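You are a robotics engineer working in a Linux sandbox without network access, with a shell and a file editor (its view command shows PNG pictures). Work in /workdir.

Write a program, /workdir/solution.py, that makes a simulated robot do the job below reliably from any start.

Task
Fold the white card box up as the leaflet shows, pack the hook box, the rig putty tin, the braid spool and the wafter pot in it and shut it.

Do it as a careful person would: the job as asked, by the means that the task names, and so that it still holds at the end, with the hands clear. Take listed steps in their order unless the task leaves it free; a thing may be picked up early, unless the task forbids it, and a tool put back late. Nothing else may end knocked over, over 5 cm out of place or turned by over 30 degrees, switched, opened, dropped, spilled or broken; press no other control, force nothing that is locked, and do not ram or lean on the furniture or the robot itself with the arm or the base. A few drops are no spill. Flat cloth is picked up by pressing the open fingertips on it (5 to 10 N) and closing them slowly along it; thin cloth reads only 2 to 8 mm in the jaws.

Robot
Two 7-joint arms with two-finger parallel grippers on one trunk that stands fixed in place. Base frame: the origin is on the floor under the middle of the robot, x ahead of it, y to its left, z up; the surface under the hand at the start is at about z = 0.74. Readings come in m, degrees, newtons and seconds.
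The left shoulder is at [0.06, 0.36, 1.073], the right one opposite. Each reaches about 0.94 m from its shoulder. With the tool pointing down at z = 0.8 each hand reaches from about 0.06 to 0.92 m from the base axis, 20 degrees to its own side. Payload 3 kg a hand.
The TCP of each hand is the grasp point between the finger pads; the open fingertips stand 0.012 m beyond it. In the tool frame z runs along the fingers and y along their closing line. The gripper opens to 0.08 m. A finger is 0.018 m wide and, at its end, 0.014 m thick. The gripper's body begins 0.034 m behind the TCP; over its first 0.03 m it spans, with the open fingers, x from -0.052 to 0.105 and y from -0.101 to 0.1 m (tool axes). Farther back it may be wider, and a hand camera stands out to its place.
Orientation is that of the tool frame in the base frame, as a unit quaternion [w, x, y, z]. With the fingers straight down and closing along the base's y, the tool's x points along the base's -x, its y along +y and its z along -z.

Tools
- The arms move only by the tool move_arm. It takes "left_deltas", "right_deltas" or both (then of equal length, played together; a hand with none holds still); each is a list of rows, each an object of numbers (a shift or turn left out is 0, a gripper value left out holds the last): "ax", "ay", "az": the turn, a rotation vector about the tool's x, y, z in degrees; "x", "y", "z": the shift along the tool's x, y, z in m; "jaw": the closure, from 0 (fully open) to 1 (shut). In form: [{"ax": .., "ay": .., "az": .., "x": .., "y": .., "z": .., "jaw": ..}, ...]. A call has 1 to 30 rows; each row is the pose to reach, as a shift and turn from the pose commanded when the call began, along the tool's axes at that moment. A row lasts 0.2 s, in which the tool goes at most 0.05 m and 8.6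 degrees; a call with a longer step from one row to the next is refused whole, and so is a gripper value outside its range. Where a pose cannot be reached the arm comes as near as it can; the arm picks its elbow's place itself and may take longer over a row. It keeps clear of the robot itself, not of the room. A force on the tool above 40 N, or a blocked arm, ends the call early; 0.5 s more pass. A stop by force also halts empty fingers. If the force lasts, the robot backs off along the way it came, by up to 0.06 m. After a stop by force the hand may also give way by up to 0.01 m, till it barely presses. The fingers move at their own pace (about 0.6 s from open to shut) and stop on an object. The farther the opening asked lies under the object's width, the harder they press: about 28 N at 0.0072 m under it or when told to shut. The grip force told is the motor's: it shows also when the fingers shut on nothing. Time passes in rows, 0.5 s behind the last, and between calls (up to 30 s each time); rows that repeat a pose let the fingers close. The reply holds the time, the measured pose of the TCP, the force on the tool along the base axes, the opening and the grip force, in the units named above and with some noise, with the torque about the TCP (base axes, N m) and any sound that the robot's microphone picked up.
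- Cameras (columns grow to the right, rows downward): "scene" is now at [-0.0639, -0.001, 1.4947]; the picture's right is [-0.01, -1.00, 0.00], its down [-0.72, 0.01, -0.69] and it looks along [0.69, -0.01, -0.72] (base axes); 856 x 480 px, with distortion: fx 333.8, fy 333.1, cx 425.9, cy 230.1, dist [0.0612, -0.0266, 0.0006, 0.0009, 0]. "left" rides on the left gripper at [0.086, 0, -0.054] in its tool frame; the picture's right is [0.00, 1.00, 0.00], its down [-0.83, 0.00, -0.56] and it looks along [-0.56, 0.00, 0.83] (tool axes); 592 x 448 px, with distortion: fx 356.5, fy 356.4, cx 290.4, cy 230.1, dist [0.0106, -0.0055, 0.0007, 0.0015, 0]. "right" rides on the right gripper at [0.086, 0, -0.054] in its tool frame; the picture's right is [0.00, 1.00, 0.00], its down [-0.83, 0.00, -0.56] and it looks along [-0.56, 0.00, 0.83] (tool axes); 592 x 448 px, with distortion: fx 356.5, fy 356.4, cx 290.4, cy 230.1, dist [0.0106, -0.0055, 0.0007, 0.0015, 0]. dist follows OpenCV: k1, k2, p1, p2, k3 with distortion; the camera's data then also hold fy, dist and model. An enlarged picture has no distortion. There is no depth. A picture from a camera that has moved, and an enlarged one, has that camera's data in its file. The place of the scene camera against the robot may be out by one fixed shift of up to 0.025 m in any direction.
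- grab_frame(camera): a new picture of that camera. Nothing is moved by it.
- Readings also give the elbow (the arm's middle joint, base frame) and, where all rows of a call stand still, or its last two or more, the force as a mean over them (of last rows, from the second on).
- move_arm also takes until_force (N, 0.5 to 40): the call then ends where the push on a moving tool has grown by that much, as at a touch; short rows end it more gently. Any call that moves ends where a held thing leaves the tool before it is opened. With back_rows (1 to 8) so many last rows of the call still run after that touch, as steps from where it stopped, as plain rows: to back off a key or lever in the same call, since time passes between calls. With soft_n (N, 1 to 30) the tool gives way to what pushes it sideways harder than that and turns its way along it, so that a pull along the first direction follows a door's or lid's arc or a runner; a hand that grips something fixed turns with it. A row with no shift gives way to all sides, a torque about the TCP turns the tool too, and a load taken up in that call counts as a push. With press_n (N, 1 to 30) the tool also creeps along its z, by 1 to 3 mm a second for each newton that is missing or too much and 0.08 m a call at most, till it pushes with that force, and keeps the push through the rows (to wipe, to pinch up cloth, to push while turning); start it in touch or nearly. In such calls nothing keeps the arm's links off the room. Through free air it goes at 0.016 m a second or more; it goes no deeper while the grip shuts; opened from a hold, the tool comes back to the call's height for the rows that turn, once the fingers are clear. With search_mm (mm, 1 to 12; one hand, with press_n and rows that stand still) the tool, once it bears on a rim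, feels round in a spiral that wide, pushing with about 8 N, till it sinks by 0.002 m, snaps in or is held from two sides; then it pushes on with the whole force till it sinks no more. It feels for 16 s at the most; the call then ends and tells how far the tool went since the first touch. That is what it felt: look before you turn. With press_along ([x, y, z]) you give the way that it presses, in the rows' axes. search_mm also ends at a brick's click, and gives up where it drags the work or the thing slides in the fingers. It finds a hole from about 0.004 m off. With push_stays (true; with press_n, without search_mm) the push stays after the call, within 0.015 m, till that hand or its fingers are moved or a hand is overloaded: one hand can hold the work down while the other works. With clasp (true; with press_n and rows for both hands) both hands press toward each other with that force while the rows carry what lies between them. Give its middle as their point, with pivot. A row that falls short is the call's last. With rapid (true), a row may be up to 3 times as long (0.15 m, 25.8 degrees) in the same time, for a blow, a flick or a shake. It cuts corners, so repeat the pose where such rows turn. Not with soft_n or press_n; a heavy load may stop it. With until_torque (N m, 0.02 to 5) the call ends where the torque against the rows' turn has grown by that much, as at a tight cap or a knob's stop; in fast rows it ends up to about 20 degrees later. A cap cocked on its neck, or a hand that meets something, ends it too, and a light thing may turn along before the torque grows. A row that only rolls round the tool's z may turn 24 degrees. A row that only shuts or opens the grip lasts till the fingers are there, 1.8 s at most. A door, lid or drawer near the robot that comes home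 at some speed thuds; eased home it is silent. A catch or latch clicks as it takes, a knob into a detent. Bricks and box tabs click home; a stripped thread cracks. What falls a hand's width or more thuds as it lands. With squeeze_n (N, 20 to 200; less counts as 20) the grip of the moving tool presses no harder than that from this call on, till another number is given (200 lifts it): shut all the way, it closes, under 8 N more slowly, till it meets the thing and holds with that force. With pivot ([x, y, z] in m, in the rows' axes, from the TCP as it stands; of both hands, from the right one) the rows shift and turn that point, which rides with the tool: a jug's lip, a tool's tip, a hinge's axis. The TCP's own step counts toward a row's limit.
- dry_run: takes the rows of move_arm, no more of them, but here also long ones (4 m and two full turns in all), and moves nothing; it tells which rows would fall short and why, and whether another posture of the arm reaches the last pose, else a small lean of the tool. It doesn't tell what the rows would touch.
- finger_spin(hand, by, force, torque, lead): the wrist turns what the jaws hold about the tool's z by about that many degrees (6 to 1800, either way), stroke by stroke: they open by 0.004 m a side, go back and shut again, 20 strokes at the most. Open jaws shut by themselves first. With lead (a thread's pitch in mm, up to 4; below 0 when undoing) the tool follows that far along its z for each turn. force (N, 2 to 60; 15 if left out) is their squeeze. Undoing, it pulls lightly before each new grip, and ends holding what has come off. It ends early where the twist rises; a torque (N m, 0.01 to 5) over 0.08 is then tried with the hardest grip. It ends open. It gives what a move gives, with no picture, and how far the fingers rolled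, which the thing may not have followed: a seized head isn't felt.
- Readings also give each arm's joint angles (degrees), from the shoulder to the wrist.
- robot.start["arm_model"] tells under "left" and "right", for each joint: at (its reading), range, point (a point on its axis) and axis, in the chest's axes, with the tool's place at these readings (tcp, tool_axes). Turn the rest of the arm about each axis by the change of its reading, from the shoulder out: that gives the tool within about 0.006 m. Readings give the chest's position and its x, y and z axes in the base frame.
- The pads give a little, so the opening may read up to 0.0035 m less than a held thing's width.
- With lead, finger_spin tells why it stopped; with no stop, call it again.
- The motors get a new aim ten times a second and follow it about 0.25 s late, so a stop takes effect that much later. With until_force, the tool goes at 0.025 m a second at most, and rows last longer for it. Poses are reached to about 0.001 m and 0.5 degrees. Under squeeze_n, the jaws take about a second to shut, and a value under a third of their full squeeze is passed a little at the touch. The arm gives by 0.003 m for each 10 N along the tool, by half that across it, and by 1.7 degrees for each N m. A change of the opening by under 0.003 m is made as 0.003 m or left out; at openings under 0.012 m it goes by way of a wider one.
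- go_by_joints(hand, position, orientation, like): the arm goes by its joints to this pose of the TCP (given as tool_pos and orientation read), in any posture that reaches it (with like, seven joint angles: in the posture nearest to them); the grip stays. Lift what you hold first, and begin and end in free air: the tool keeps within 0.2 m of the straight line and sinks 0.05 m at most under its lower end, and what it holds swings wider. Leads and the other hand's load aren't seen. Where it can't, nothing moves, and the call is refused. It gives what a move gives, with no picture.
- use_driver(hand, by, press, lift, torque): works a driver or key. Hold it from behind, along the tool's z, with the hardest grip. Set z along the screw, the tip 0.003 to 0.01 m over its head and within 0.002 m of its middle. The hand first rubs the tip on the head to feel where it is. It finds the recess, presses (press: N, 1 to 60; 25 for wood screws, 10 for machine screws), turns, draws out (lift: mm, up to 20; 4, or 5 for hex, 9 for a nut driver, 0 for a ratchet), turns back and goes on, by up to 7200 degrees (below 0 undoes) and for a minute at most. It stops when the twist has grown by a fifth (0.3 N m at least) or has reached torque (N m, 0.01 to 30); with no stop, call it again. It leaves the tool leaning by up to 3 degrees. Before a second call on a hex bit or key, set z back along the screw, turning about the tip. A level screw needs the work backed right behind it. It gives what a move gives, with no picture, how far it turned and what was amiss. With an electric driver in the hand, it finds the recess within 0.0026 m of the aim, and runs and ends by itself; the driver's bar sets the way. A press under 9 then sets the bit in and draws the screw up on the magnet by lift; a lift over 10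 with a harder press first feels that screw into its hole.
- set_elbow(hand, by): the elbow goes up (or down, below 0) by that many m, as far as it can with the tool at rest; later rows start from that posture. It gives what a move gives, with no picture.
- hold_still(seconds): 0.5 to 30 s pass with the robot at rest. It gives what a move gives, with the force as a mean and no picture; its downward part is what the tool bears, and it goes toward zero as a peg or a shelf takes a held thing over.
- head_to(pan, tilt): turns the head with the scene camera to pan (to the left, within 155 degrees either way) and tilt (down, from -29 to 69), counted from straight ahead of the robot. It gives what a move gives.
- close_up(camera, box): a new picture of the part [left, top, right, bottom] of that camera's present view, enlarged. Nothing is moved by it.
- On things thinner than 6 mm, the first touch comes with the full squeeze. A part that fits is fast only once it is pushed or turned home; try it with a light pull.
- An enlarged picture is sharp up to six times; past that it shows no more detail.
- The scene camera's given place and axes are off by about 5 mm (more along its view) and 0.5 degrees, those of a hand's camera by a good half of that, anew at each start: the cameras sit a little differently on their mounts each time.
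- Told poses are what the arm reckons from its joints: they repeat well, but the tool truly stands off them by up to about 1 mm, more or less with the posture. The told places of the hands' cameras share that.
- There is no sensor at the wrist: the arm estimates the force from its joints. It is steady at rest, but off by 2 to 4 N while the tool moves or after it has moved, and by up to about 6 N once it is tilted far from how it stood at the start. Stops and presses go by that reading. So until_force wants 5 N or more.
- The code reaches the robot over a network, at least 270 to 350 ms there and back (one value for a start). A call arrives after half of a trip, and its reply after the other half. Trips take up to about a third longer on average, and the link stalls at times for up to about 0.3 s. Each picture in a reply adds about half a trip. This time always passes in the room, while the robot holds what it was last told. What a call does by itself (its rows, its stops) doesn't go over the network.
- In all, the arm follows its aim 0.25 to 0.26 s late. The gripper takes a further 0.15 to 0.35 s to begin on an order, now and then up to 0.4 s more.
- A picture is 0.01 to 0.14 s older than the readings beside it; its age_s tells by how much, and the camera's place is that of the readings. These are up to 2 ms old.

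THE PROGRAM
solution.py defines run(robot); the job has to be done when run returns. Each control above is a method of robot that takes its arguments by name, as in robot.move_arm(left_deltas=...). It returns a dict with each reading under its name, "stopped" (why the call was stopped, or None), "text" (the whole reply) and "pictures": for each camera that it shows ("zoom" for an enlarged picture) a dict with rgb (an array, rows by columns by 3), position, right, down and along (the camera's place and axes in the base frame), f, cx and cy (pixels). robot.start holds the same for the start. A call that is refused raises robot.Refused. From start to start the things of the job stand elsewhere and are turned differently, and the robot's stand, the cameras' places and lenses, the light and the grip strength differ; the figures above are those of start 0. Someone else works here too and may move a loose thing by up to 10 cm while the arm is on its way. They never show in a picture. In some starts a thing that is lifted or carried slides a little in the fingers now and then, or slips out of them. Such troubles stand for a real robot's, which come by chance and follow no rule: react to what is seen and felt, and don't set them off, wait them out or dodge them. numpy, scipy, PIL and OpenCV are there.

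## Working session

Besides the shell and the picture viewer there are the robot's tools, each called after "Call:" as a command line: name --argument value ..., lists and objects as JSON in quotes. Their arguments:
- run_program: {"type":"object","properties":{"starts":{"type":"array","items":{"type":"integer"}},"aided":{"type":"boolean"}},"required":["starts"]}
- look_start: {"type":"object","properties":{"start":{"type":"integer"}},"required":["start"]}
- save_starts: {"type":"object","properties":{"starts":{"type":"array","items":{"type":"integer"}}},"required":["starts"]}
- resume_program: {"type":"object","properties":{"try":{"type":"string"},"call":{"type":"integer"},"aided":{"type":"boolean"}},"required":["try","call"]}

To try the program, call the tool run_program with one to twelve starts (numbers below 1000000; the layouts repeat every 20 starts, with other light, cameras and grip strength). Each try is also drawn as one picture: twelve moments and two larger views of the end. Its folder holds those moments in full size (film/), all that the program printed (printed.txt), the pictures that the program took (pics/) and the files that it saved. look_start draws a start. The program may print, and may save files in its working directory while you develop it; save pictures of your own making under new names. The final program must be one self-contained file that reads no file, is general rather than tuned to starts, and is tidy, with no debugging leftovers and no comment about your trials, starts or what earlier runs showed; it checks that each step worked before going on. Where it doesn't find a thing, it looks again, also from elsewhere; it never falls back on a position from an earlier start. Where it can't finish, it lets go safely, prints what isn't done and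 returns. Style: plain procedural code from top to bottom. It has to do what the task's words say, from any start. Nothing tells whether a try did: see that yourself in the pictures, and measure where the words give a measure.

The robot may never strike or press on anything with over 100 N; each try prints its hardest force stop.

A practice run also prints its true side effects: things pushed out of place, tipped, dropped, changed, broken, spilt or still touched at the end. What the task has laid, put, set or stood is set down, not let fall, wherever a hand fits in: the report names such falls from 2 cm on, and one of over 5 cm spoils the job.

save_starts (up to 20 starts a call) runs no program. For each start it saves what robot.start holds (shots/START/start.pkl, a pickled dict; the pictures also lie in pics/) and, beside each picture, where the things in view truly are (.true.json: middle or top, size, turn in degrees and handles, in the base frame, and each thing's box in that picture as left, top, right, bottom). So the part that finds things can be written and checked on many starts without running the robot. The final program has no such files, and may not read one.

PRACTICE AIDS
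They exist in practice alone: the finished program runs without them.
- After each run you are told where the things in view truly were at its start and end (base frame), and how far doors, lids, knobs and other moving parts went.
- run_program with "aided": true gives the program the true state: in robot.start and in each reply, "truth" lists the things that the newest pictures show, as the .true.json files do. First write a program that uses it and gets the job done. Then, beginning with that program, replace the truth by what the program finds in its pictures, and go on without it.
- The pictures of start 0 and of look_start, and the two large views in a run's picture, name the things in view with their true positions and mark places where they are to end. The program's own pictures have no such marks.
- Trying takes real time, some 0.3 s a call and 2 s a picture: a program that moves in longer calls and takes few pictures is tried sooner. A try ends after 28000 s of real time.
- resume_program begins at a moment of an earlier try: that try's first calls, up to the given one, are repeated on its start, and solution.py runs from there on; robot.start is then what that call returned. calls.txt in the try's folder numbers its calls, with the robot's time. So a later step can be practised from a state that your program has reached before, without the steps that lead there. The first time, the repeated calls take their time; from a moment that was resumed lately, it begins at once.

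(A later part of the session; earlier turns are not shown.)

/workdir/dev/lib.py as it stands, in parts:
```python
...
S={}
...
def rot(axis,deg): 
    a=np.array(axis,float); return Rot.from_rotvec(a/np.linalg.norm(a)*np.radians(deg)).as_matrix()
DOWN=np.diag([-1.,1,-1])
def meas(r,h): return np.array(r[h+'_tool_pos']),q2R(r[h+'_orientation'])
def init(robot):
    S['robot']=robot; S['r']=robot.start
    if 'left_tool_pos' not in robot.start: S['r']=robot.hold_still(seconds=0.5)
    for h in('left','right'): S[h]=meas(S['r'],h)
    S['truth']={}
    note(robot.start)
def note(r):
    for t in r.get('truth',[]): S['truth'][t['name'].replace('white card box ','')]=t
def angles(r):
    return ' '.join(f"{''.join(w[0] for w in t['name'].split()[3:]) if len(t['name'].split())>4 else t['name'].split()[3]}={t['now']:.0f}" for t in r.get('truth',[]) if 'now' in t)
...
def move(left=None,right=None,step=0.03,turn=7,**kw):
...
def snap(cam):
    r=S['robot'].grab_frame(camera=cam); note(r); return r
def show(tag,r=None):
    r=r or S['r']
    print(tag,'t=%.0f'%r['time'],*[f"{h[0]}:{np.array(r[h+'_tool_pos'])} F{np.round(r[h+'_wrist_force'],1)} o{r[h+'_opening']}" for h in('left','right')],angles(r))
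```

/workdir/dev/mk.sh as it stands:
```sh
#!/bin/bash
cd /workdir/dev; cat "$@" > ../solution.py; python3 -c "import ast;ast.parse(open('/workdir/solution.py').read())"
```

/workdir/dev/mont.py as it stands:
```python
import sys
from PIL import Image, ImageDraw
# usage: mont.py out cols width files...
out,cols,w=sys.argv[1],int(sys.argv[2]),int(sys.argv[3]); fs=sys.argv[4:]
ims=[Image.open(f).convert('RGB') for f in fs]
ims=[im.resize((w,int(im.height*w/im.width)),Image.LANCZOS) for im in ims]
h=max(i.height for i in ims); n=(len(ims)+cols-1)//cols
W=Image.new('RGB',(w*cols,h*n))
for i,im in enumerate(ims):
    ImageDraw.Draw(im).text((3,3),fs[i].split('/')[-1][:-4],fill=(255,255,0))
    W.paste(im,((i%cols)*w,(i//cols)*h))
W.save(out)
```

View /tmp/oA.png

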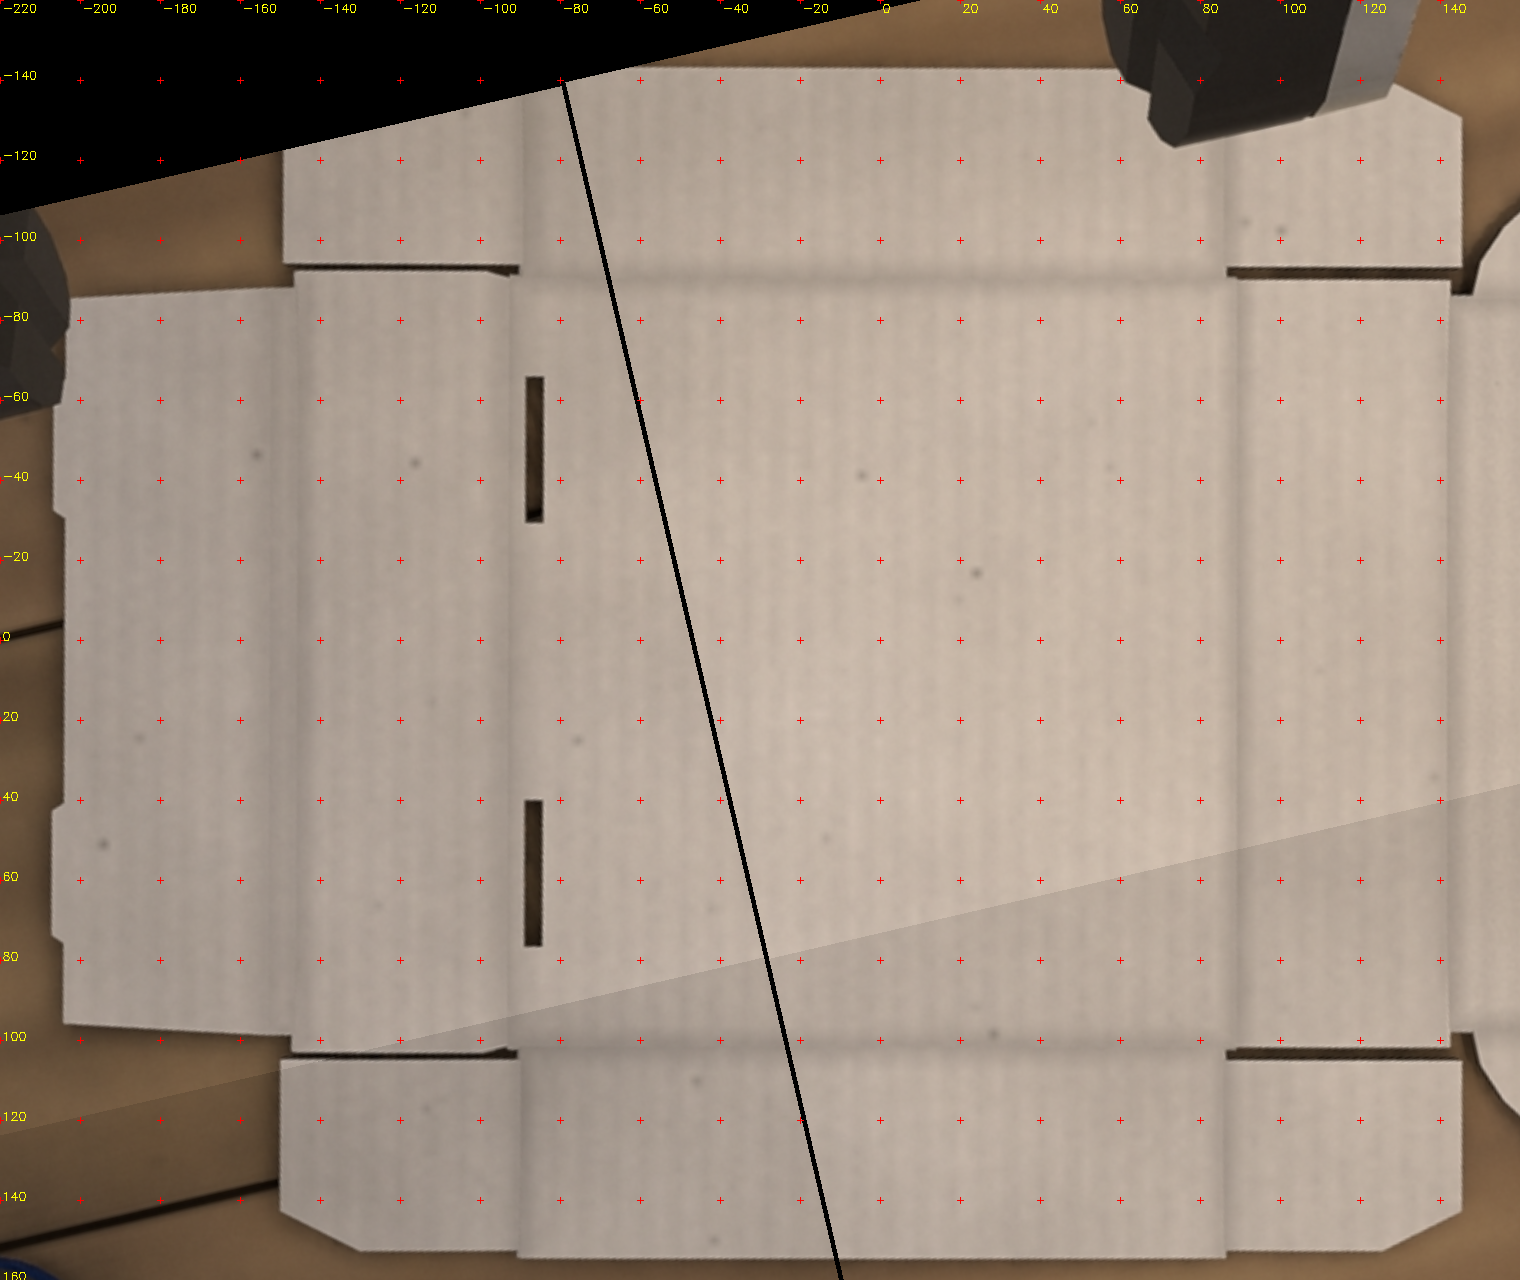

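View /tmp/oB.png

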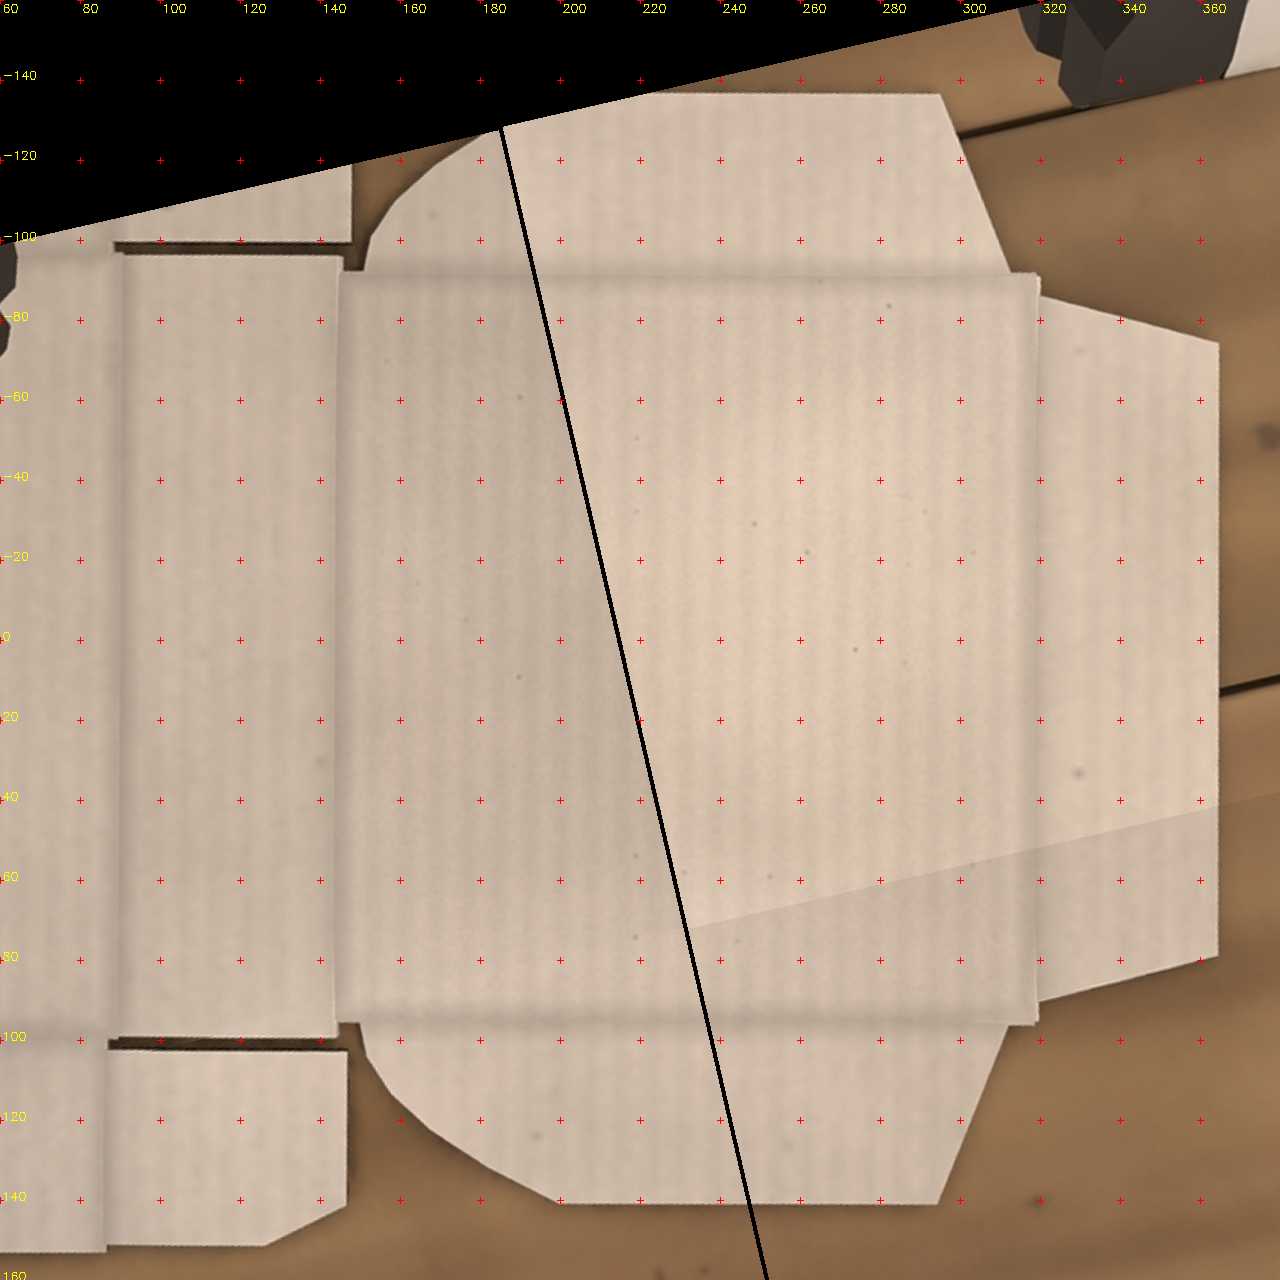

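```bash
cd /workdir/dev; cat > e2.py <<'E'
def zoom_at(cam,P,w,r=None):
    r=snap(cam); c=r['pictures'][cam]; d=P-c['position']; z=d@c['along']
    x=c['f']*(d@c['right'])/z+c['cx']; y=c['f']*(d@c['down'])/z+c['cy']; s=w/z*c['f']/2
    H,W=c['rgb'].shape[:2]
    box=[int(max(0,x-s)),int(max(0,y-s*H/W)),int(min(W,x+s)),int(min(H,y+s*H/W))]
    return S['robot'].close_up(camera=cam,box=box)
def run(robot):
    init(robot)
    # left camera looks along -y, level
    P=np.array([0.5,-0.12,1.0])
    al=np.array([0,-1.,0]); 
    Rl=rot([1,0,0],-56)@rot([0,0,1],90)@DOWN
    print(Rl@np.array([-0.56,0,0.83]))
    cam=P-al*0.30+[0,0,0.0]
    move(left=[(cam-Rl@np.array([0.086,0,-0.054]),Rl)],right=[(P+[0,0,-0.01],DOWN)])
    show('a')
    zoom_at('left',P,0.12); zoom_at('left',P+[0,0,0.08],0.36)
    move(right=[(P+[0,0,-0.01],rot([0,0,1],90)@DOWN)]);show('b')
    zoom_at('left',P,0.16); zoom_at('left',P+[0,0,0.08],0.36)
    move(right=[(P+[0,0,-0.01],rot([0,0,1],90)@DOWN,1)]*4);show('b')
    zoom_at('left',P,0.10)
    move(right=[(P+[0,0,-0.01],rot([0,0,1],45)@DOWN,0.6)]*4);show('b')
    zoom_at('left',P,0.10)
    for box in([0,300,200,448],[392,300,592,448]): robot.close_up(camera='left',box=box)
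E
./mk.sh lib.py e2.py
```

```text
(no output)
```

Call:
run_program --starts '[0]'

```text
start 0: the program crashed; ended at 5 s after 3 calls; force stops 0; side effects: none; picture: runs/004_start0/film.png
truly, at the start (base frame, m): white card box middle [0.614, 0.031, 0.741], turned 167.0 degrees; hook box middle [0.766, -0.426, 0.749], turned 150.0 degrees; white card box inside top [0.614, 0.029, 0.743], turned 167.0 degrees; rig putty tin middle [0.815, -0.316, 0.749], turned 7.0 degrees; braid spool middle [0.492, 0.287, 0.749], turned -140.0 degrees; wafter pot middle [0.818, 0.241, 0.753], turned 23.0 degrees; white card box right front ear middle [0.521, 0.173, 0.741], turned to -0.0 degrees (shut 90.0, open 0.0); white card box right side middle [0.494, 0.059, 0.741], turned to 0.0 degrees (shut 90.0, open 0.0); white card box wall top middle [0.648, 0.175, 0.741], turned to -0.0 degrees (shut 90.0, open 0.0); white card box front wall middle [0.641, 0.146, 0.741], turned to -0.0 degrees (shut 90.0, open 0.0); white card box inner wall middle [0.655, 0.204, 0.741], turned to -0.0 degrees (shut 90.0, open 0.0); white card box left lid wing middle [0.67, -0.223, 0.741], turned to 0.0 degrees (shut 90.0, open 0.0); white card box lid middle [0.561, -0.194, 0.741], turned to 0.0 degrees (shut 90.0, open 0.0); white card box lid flap middle [0.536, -0.3, 0.741], turned to 0.0 degrees (shut 90.0, open 0.0); white card box left back ear middle [0.707, -0.112, 0.741], turned to 0.0 degrees (shut 90.0, open 0.0); white card box back wall middle [0.587, -0.084, 0.741], turned to -0.0 degrees (shut 90.0, open 0.0)
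truly, at the end (base frame, m): white card box middle [0.614, 0.031, 0.741], turned 167.0 degrees; hook box middle [0.766, -0.426, 0.749], turned 150.0 degrees; white card box inside top [0.614, 0.029, 0.743], turned 167.0 degrees; rig putty tin middle [0.815, -0.316, 0.749], turned 7.0 degrees; braid spool middle [0.492, 0.287, 0.749], turned -140.0 degrees; wafter pot middle [0.818, 0.241, 0.753], turned 23.0 degrees; white card box right front ear middle [0.521, 0.173, 0.741], turned to -0.0 degrees (shut 90.0, open 0.0); white card box right side middle [0.494, 0.059, 0.741], turned to 0.0 degrees (shut 90.0, open 0.0); white card box front wall middle [0.641, 0.146, 0.741], turned to -0.0 degrees (shut 90.0, open 0.0); white card box wall top middle [0.648, 0.175, 0.741], turned to -0.0 degrees (shut 90.0, open 0.0); white card box inner wall middle [0.655, 0.204, 0.741], turned to -0.0 degrees (shut 90.0, open 0.0); white card box right lid wing middle [0.45, -0.172, 0.741], turned to 0.0 degrees (shut 90.0, open 0.0); white card box right back ear middle [0.467, -0.055, 0.741], turned to 0.0 degrees (shut 90.0, open 0.0); white card box back wall middle [0.587, -0.084, 0.741], turned to -0.0 degrees (shut 90.0, open 0.0); white card box lid middle [0.561, -0.194, 0.741], turned to 0.0 degrees (shut 90.0, open 0.0); white card box lid flap middle [0.536, -0.3, 0.741], turned to 0.0 degrees (shut 90.0, open 0.0)
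truly, parts that move: white card box right front ear turns from 90 (shut) to 0 (open) degrees: -0 at the start, -0 to -0 on the way, -0 at the end; white card box right side turns from 90 (shut) to 0 (open) degrees: 0 at the start, 0 to 0 on the way, 0 at the end; white card box wall top turns from 90 (shut) to 0 (open) degrees: -0 at the start, -0 to -0 on the way, -0 at the end; white card box front wall turns from 90 (shut) to 0 (open) degrees: -0 at the start, -0 to -0 on the way, -0 at the end; white card box inner wall turns from 90 (shut) to 0 (open) degrees: -0 at the start, -0 to -0 on the way, -0 at the end; white card box left lid wing turns from 90 (shut) to 0 (open) degrees: 0 at the start, 0 to 0 on the way, 0 at the end; white card box lid turns from 90 (shut) to 0 (open) degrees: 0 at the start, 0 to 0 on the way, 0 at the end; white card box lid flap turns from 90 (shut) to 0 (open) degrees: 0 at the start, 0 to 0 on the way, 0 at the end
[ 0.     -0.375  -0.9284]
a t=4 l:[0.4995 0.1838 0.8987] F[-1.  -0.6 -0.3] o0.08 r:[ 0.5    -0.1201  0.9901] F[ 1.8 -1.  -0.6] o0.08 
Traceback (most recent call last):
  File "solution.py", line 73, in run
    zoom_at('left',P,0.12); zoom_at('left',P+[0,0,0.08],0.36)
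    ~~~~~~~^^^^^^^^^^^^^^^
  File "solution.py", line 62, in zoom_at
    return S['robot'].close_up(camera=cam,box=box)
           ~~~~~~~~~~~~~~~~~~~^^^^^^^^^^^^^^^^^^^^
Refused: -515 is not a number from 0 to 448
```

```bash
cd /workdir/dev; sed -i 's/Rl=rot(\[1,0,0\],-56)@rot(\[0,0,1\],90)@DOWN/Rl=rot([1,0,0],-56)@rot([0,0,1],-90)@DOWN/' e2.py; ./mk.sh lib.py e2.py
```

```text
(no output)
```

Call:
run_program --starts '[0]' --aided true

```text
start 0: the program ran to its end; ended at 19 s after 18 calls; force stops 0; side effects: none; picture: runs/005_start0/film.png
truly, at the start (base frame, m): white card box middle [0.614, 0.031, 0.741], turned 167.0 degrees; hook box middle [0.766, -0.426, 0.749], turned 150.0 degrees; white card box inside top [0.614, 0.029, 0.743], turned 167.0 degrees; rig putty tin middle [0.815, -0.316, 0.749], turned 7.0 degrees; braid spool middle [0.492, 0.287, 0.749], turned -140.0 degrees; wafter pot middle [0.818, 0.241, 0.753], turned 23.0 degrees; white card box right front ear middle [0.521, 0.173, 0.741], turned to -0.0 degrees (shut 90.0, open 0.0); white card box right side middle [0.494, 0.059, 0.741], turned to 0.0 degrees (shut 90.0, open 0.0); white card box wall top middle [0.648, 0.175, 0.741], turned to -0.0 degrees (shut 90.0, open 0.0); white card box front wall middle [0.641, 0.146, 0.741], turned to -0.0 degrees (shut 90.0, open 0.0); white card box inner wall middle [0.655, 0.204, 0.741], turned to -0.0 degrees (shut 90.0, open 0.0); white card box left lid wing middle [0.67, -0.223, 0.741], turned to 0.0 degrees (shut 90.0, open 0.0); white card box lid middle [0.561, -0.194, 0.741], turned to 0.0 degrees (shut 90.0, open 0.0); white card box lid flap middle [0.536, -0.3, 0.741], turned to 0.0 degrees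 (shut 90.0, open 0.0); white card box left back ear middle [0.707, -0.112, 0.741], turned to 0.0 degrees (shut 90.0, open 0.0); white card box back wall middle [0.587, -0.084, 0.741], turned to -0.0 degrees (shut 90.0, open 0.0)
truly, at the end (base frame, m): white card box middle [0.614, 0.031, 0.741], turned 167.0 degrees; hook box middle [0.766, -0.426, 0.749], turned 150.0 degrees; white card box inside top [0.614, 0.029, 0.743], turned 167.0 degrees; rig putty tin middle [0.815, -0.316, 0.749], turned 7.0 degrees; braid spool middle [0.492, 0.287, 0.749], turned -140.0 degrees; wafter pot middle [0.818, 0.241, 0.753], turned 23.0 degrees; white card box right lid wing middle [0.45, -0.172, 0.741], turned to 0.0 degrees (shut 90.0, open 0.0); white card box right back ear middle [0.467, -0.055, 0.741], turned to 0.0 degrees (shut 90.0, open 0.0); white card box back wall middle [0.587, -0.084, 0.741], turned to -0.0 degrees (shut 90.0, open 0.0); white card box lid middle [0.561, -0.194, 0.741], turned to 0.0 degrees (shut 90.0, open 0.0); white card box right side middle [0.494, 0.059, 0.741], turned to 0.0 degrees (shut 90.0, open 0.0); white card box lid flap middle [0.536, -0.3, 0.741], turned to 0.0 degrees (shut 90.0, open 0.0); white card box right front ear middle [0.521, 0.173, 0.741], turned to -0.0 degrees (shut 90.0, open 0.0); white card box left lid wing middle [0.67, -0.223, 0.741], turned to 0.0 degrees (shut 90.0, open 0.0); white card box left back ear middle [0.707, -0.112, 0.741], turned to 0.0 degrees (shut 90.0, open 0.0); white card box front wall middle [0.641, 0.146, 0.741], turned to -0.0 degrees (shut 90.0, open 0.0)
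truly, parts that move: white card box right front ear turns from 90 (shut) to 0 (open) degrees: -0 at the start, -0 to -0 on the way, -0 at the end; white card box right side turns from 90 (shut) to 0 (open) degrees: 0 at the start, 0 to 0 on the way, 0 at the end; white card box wall top turns from 90 (shut) to 0 (open) degrees: -0 at the start, -0 to -0 on the way, -0 at the end; white card box front wall turns from 90 (shut) to 0 (open) degrees: -0 at the start, -0 to -0 on the way, -0 at the end; white card box inner wall turns from 90 (shut) to 0 (open) degrees: -0 at the start, -0 to -0 on the way, -0 at the end; white card box left lid wing turns from 90 (shut) to 0 (open) degrees: 0 at the start, 0 to 0 on the way, 0 at the end; white card box lid turns from 90 (shut) to 0 (open) degrees: 0 at the start, 0 to 0 on the way, 0 at the end; white card box lid flap turns from 90 (shut) to 0 (open) degrees: 0 at the start, 0 to 0 on the way, 0 at the end
[ 0.     -1.0012  0.0001]
a t=4 l:[0.4998 0.0874 1.0416] F[-1.5 -0.9 -0.2] o0.08 r:[ 0.4999 -0.1203  0.9904] F[ 1.8  0.  -0.6] o0.08 rlw=0 rbe=0 bw=-0 lid=0 rs=0 lf=0 rfe=-0 llw=0 lbe=0 fw=-0
b t=9 l:[0.4998 0.0874 1.0411] F[-0.5 -1.  -1. ] o0.08 r:[ 0.5    -0.1197  0.9903] F[ 1.6 -0.2 -1.4] o0.08 rlw=0 rbe=0 bw=-0 lid=0 rs=0 lf=0 rfe=-0 llw=0 lbe=0 fw=-0 wt=-0
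b t=13 l:[0.4997 0.0874 1.0411] F[-0.5 -0.9 -1. ] o0.08 r:[ 0.5    -0.1197  0.9903] F[ 1.5 -0.2 -1.3] o0.0 rlw=0 rbe=0 bw=-0 lid=0 rs=0 lf=0 rfe=-0 llw=0 lbe=0 fw=-0 wt=-0
b t=17 l:[0.4998 0.0874 1.0411] F[-0.5 -0.9 -1. ] o0.08 r:[ 0.4998 -0.1199  0.9902] F[ 0.7 -0.5 -0.9] o0.032 rlw=0 rbe=0 bw=-0 lid=0 rs=0 lf=0 rfe=-0 llw=0 lbe=0 fw=-0 wt=-0
```

```bash
cd /workdir; d=$(ls -d runs/* | tail -1); ls $d/pics | grep zoom.png; python3 dev/mont.py /tmp/m.png 3 592 $d/pics/*zoom.png
```

```text
003_zoom.png
005_zoom.png
009_zoom.png
011_zoom.png
015_zoom.png
019_zoom.png
020_zoom.png
021_zoom.png
```

View /tmp/m.png

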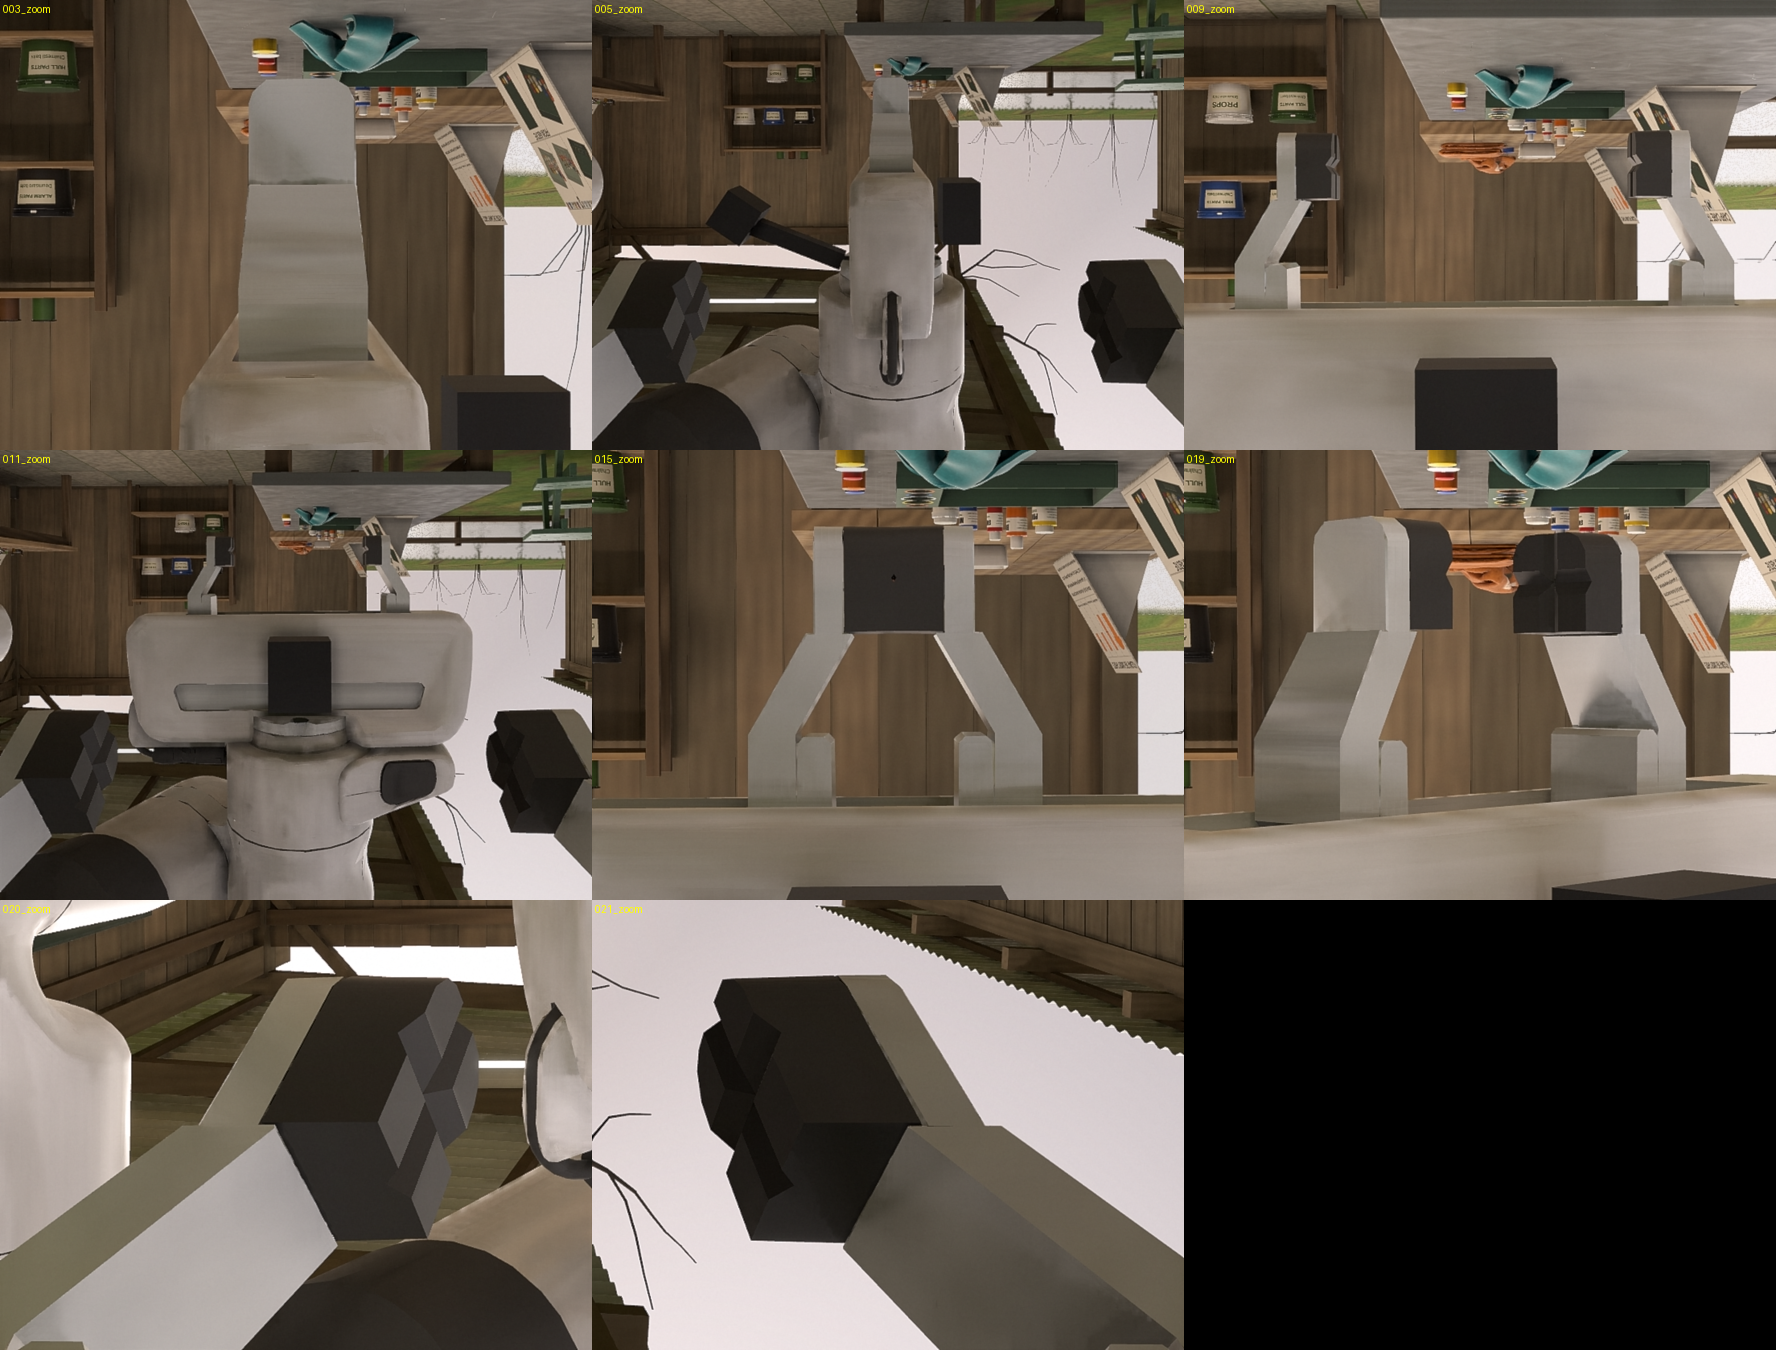

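```bash
cd /workdir/dev; cat >> lib.py <<'E'
def setbox():
    b=S['truth']['white card box']; S['c']=np.array([b['centre'][0],b['centre'][1],0.74]); S['B']=rot([0,0,1],b['yaw'])
def W(u,v,z): return S['c']+S['B']@np.array([u,v,z])/1000
def inbox(p): return S['B'].T@(np.array(p)-S['c'])*1000
U,V,Z=np.eye(3)
def ori(x):
    x=np.array(x,float); x/=np.linalg.norm(x); z=-Z; return np.stack([x,np.cross(z,x),z],1)
def at(p,M,off=(0,0,12),jaw=None):
    R=S['B']@M
    return (W(*p)-R@np.array(off)/1000,R,jaw)
def tip(h,off=(0,0,12)):
    p,R=meas(S['r'],h); return inbox(p+R@np.array(off)/1000)
def force(h): return S['B'].T@np.array(S['r'][h+'_wrist_force'])
def sh(tag,pic=None):
    r=snap(pic) if pic else S['r']
    print(tag,'t=%.0f'%S['r']['time'],*[f"{h[0]}:{np.round(tip(h),1)} F{np.round(force(h),1)} o{S['r'][h+'_opening']*1000:.0f}" for h in('left','right')],angles(r))
def hold(h,n,**kw):
    r=S['robot'].move_arm(**{h+'_deltas':[{}]*4},press_n=n,push_stays=True,**kw); S['r']=r; note(r); S[h]=meas(r,h); return r
def zoom(p=(0,0,20),w=0.45,cam='scene'):
    c=S['robot'].start['pictures'].get('scene') if 'scam' not in S else S['scam']
    if c is None or 'dist' not in c: c=S['scam']=snap('scene')['pictures']['scene']
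    d=W(*p)-c['position']; z=d@c['along']
    x=c['f']*(d@c['right'])/z+c['cx']; y=c['f']*(d@c['down'])/z+c['cy']; s=w/z*c['f']/2
    r=S['robot'].close_up(camera='scene',box=[int(x-s),int(y-s*.56),int(x+s),int(y+s*.56)]); note(r); return r
E
cat > e3.py <<'E'
def run(robot):
    init(robot); setbox()
    MR=rot(U,-25)@ori(V); ML=ori(-V)
    move(left=[at((175,-30,60),ML,jaw=1)],right=[at((0,70,60),MR,jaw=1)]); sh('over')
    move(left=[at((175,-30,10),ML,jaw=1)],right=[at((0,70,14),MR,jaw=1)]); sh('near')
    move(right=[at((0,70,-5),MR)],until_force=6); sh('rtouch')
    r=hold('right',15,press_along=list(MR.T@-Z)); print(r['text'][:200]); sh('hold')
    move(left=[at((175,-30,-5),ML)],until_force=6); sh('ltouch')
    z0=tip('left')[2]
    move(left=[at((175,-30,z0+0.8),ML)]*3); sh('up')
    for u in(166,164,163,162,161,160,159):
        move(left=[at((u,-30,z0+0.8),ML)]*3); sh(u)
    zoom((100,0,10),0.3)
    for u,z in((159,3),(159,6),(158.5,10),(157,15),(155,20),(150,25)):
        move(left=[at((u,-30,z0+z),ML)]*3); sh((u,z))
    print(angles(zoom((100,0,10),0.3)))
E
./mk.sh lib.py e3.py
```

```text
(no output)
```

Call:
run_program --starts '[0]' --aided true

```text
start 0: the program ran to its end; ended at 31 s after 21 calls; force stops 0; side effects: dp box is still touched; picture: runs/006_start0/film.png
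truly, at the start (base frame, m): white card box middle [0.614, 0.031, 0.741], turned 167.0 degrees; hook box middle [0.766, -0.426, 0.749], turned 150.0 degrees; white card box inside top [0.614, 0.029, 0.743], turned 167.0 degrees; rig putty tin middle [0.815, -0.316, 0.749], turned 7.0 degrees; braid spool middle [0.492, 0.287, 0.749], turned -140.0 degrees; wafter pot middle [0.818, 0.241, 0.753], turned 23.0 degrees; white card box right front ear middle [0.521, 0.173, 0.741], turned to -0.0 degrees (shut 90.0, open 0.0); white card box right side middle [0.494, 0.059, 0.741], turned to 0.0 degrees (shut 90.0, open 0.0); white card box wall top middle [0.648, 0.175, 0.741], turned to -0.0 degrees (shut 90.0, open 0.0); white card box front wall middle [0.641, 0.146, 0.741], turned to -0.0 degrees (shut 90.0, open 0.0); white card box inner wall middle [0.655, 0.204, 0.741], turned to -0.0 degrees (shut 90.0, open 0.0); white card box left lid wing middle [0.67, -0.223, 0.741], turned to 0.0 degrees (shut 90.0, open 0.0); white card box lid middle [0.561, -0.194, 0.741], turned to 0.0 degrees (shut 90.0, open 0.0); white card box lid flap middle [0.536, -0.3, 0.741], turned to 0.0 degrees (shut 90.0, open 0.0); white card box left back ear middle [0.707, -0.112, 0.741], turned to 0.0 degrees (shut 90.0, open 0.0); white card box back wall middle [0.587, -0.084, 0.741], turned to -0.0 degrees (shut 90.0, open 0.0)
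truly, at the end (base frame, m): white card box middle [0.617, 0.031, 0.741], turned 166.0 degrees; hook box middle [0.766, -0.426, 0.749], turned 150.0 degrees; white card box inside top [0.617, 0.029, 0.743], turned 166.0 degrees; rig putty tin middle [0.815, -0.316, 0.749], turned 7.0 degrees; braid spool middle [0.492, 0.287, 0.749], turned -140.0 degrees; wafter pot middle [0.818, 0.241, 0.753], turned 23.0 degrees; white card box back wall middle [0.59, -0.084, 0.741], turned to 0.0 degrees (shut 90.0, open 0.0); white card box right side middle [0.497, 0.06, 0.741], turned to 0.0 degrees (shut 90.0, open 0.0); white card box right front ear middle [0.525, 0.174, 0.742], turned to 0.0 degrees (shut 90.0, open 0.0); white card box right back ear middle [0.47, -0.055, 0.742], turned to 0.0 degrees (shut 90.0, open 0.0); white card box left back ear middle [0.709, -0.112, 0.742], turned to 0.0 degrees (shut 90.0, open 0.0); white card box left side middle [0.737, 0.002, 0.742], turned to 0.0 degrees (shut 90.0, open 0.0); white card box lid middle [0.563, -0.194, 0.741], turned to -0.0 degrees (shut 90.0, open 0.0); white card box front wall middle [0.645, 0.146, 0.742], turned to -0.0 degrees (shut 90.0, open 0.0); white card box right lid wing middle [0.453, -0.171, 0.742], turned to 0.0 degrees (shut 90.0, open 0.0); white card box left lid wing middle [0.672, -0.224, 0.742], turned to 0.0 degrees (shut 90.0, open 0.0)
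truly, parts that move: white card box right front ear turns from 90 (shut) to 0 (open) degrees: -0 at the start, -0 to -0 on the way, 0 at the end; white card box right side turns from 90 (shut) to 0 (open) degrees: 0 at the start, 0 to 7.2 on the way, 0 at the end; white card box wall top turns from 90 (shut) to 0 (open) degrees: -0 at the start, -0 to -0 on the way, -0 at the end; white card box front wall turns from 90 (shut) to 0 (open) degrees: -0 at the start, -0 to -0 on the way, -0 at the end; white card box inner wall turns from 90 (shut) to 0 (open) degrees: -0 at the start, -0 to -0 on the way, -0 at the end; white card box left lid wing turns from 90 (shut) to 0 (open) degrees: 0 at the start, 0 to 0 on the way, 0 at the end; white card box lid turns from 90 (shut) to 0 (open) degrees: 0 at the start, 0 to 0 on the way, -0 at the end; white card box lid flap turns from 90 (shut) to 0 (open) degrees: 0 at the start, 0 to 0 on the way, 0 at the end
 stopped in row 1 (left hand): the force on the tool changed by as much as was asked; the commanded pose now lies on the row's line, as far along as the tool got
ltouch t=10 l:[175.7 -29.8   0. ] F[-0.3  0.1  0.1] o0 r:[ 0.1 69.8  6.8] F[ 2.3  1.9 15.8] o0 bw=0 rs=0 rfe=0 rbe=0 lbe=0 ls=0 lid=-0 fw=0 rlw=0 llw=0
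up t=11 l:[174.8 -29.8   0.5] F[-0.3  0.7  0.1] o0 r:[ 0.  69.8  6.8] F[ 2.1  1.5 15.6] o0 bw=0 rs=0 rfe=0 rbe=0 lbe=0 ls=0 lid=-0 fw=0 rlw=0 llw=0
166 t=13 l:[165.9 -29.5   1. ] F[-0.2  1.1 -0.8] o0 r:[ 0.2 69.5  6.9] F[ 1.9  1.4 15.4] o0 bw=0 rs=0 rfe=0 rbe=0 lbe=0 ls=0 lid=-0 fw=0 rlw=0 llw=0
164 t=14 l:[164.  -29.7   0.9] F[-0.3  1.  -0.1] o0 r:[ 0.1 69.4  6.9] F[ 1.8  1.3 15.4] o0 bw=0 rs=0 rfe=0 rbe=0 lbe=0 ls=0 lid=-0 fw=0 rlw=0 llw=0
163 t=16 l:[162.8 -29.8   0.2] F[-0.   0.9  0.1] o0 r:[ 0.  69.3  6.9] F[ 1.4  1.6 15.4] o0 bw=0 rs=0 rfe=0 rbe=0 lbe=0 ls=0 lid=-0 fw=0 rlw=0 llw=0
162 t=17 l:[161.8 -30.    0.6] F[ 0.4  0.7 -0.3] o0 r:[-0.1 69.3  6.9] F[ 1.4  0.9 15. ] o0 bw=0 rs=0 rfe=0 rbe=0 lbe=0 ls=0 lid=-0 fw=-0 rlw=0 llw=0
161 t=18 l:[161.5 -30.    0.6] F[ 2.   1.  -0.5] o0 r:[-0.2 69.2  6.9] F[ 1.1  0.9 15. ] o0 bw=0 rs=0 rfe=0 rbe=0 lbe=0 ls=0 lid=-0 fw=-0 rlw=0 llw=0
160 t=20 l:[160.9 -30.3   0.6] F[ 3.9 -1.   0.7] o0 r:[-0.8 69.3  6.8] F[ 0.2  0.6 14.5] o0 bw=0 rs=0 rfe=0 rbe=0 lbe=0 ls=0 lid=-0 fw=0 rlw=0 llw=0
159 t=21 l:[160.4 -30.5   0.6] F[ 4.8 -1.1  1.2] o0 r:[-1.2 69.4  6.8] F[-0.9  0.2 14. ] o0 bw=0 rs=-0 rfe=0 rbe=0 lbe=0 ls=0 lid=-0 fw=0 rlw=0 llw=0
(159, 3) t=23 l:[159.9 -30.7   2.3] F[ 2.2 -1.1 -1. ] o0 r:[-1.5 69.3  6.8] F[-1.4  0.1 14. ] o0 bw=0 rs=2 rfe=0 rbe=0 lbe=0 ls=0 lid=-0 fw=0 rlw=0 llw=0
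(159, 6) t=24 l:[159.4 -30.8   5.1] F[ 3.3 -0.8 -0.8] o0 r:[-1.6 69.4  6.8] F[-1.5  0.2 13.9] o0 bw=0 rs=5 rfe=0 rbe=0 lbe=0 ls=0 lid=-0 fw=0 rlw=0 llw=0
(158.5, 10) t=26 l:[158.8 -30.1   9. ] F[ 2.7  0.3 -2.1] o0 r:[-1.7 69.4  6.8] F[-1.1  0.5 14.3] o0 bw=0 rs=7 rfe=0 rbe=0 lbe=0 ls=0 lid=-0 fw=-0 rlw=0 llw=0
(157, 15) t=27 l:[156.8 -29.6  15.1] F[-0.4  0.8  0.3] o0 r:[-1.7 69.4  6.8] F[-1.1  0.4 14.5] o0 bw=0 rs=0 rfe=0 rbe=0 lbe=0 ls=0 lid=-0 fw=-0 rlw=0 llw=0
(155, 20) t=29 l:[154.8 -30.4  19.9] F[-0.6  0.3  0.1] o0 r:[-1.7 69.4  6.8] F[-1.1  0.3 14.2] o0 bw=0 rs=0 rfe=0 rbe=0 lbe=0 ls=0 lid=-0 fw=-0 rlw=0 llw=0
(150, 25) t=30 l:[149.4 -30.   24.6] F[-0.2  1.1  0. ] o0 r:[-1.6 69.3  6.8] F[-1.2  0.2 14.5] o0 bw=0 rs=0 rfe=0 rbe=0 lbe=0 ls=0 lid=-0 fw=-0 rlw=0 llw=0
bw=0 rs=0 rfe=0 rbe=0 lbe=0 ls=0 lid=-0 fw=-0 rlw=0 llw=0
```

```bash
cd /workdir/dev; cat > e4.py <<'E'
def arc(th,r,u0=96.5,z0=1.5): return u0+r*np.cos(np.radians(th)),z0+r*np.sin(np.radians(th))
def run(robot):
    init(robot); setbox()
    MR=rot(U,-35)@ori(V)
    move(left=[at((175,-30,60),ori(-V),jaw=1)],right=[at((20,40,60),MR,jaw=1)])
    move(right=[at((20,40,14),MR,jaw=1)])
    move(right=[at((20,40,-5),MR)],until_force=6)
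    hold('right',20,press_along=list(MR.T@-Z)); sh('hold')
    zoom((100,0,10),0.3)
    # pad of an open finger
    ML=rot(U,10)@rot(V,4)@ori(-V); sy=np.sign(ML[0,1]); off=(0,sy*40,12)
    v=-30
    move(left=[at((158,v,40),ML,off,jaw=0)]*3)
    move(left=[at((155,v,3),ML,off,jaw=0)]*2); print(tip('left',off)); sh('down')
    ML=rot(V,3)@ori(-V)
    move(left=[at((155,v,1.2),ML,off,jaw=0)]*3); print(tip('left',off)); sh('down')
    for u in(150,148,146,144.5):
        move(left=[at((u,v,1.2),ML,off)]*3); print(tip('left',off)); sh(u)
    for th in(3,6,10,15,20,25,30):
        u,z=arc(th,48)
        move(left=[at((u,v,z),ML,off)]*3); print(tip('left',off)); sh(th)
    zoom((100,0,10),0.3)
E
./mk.sh lib.py e4.py
```

```text
(no output)
```

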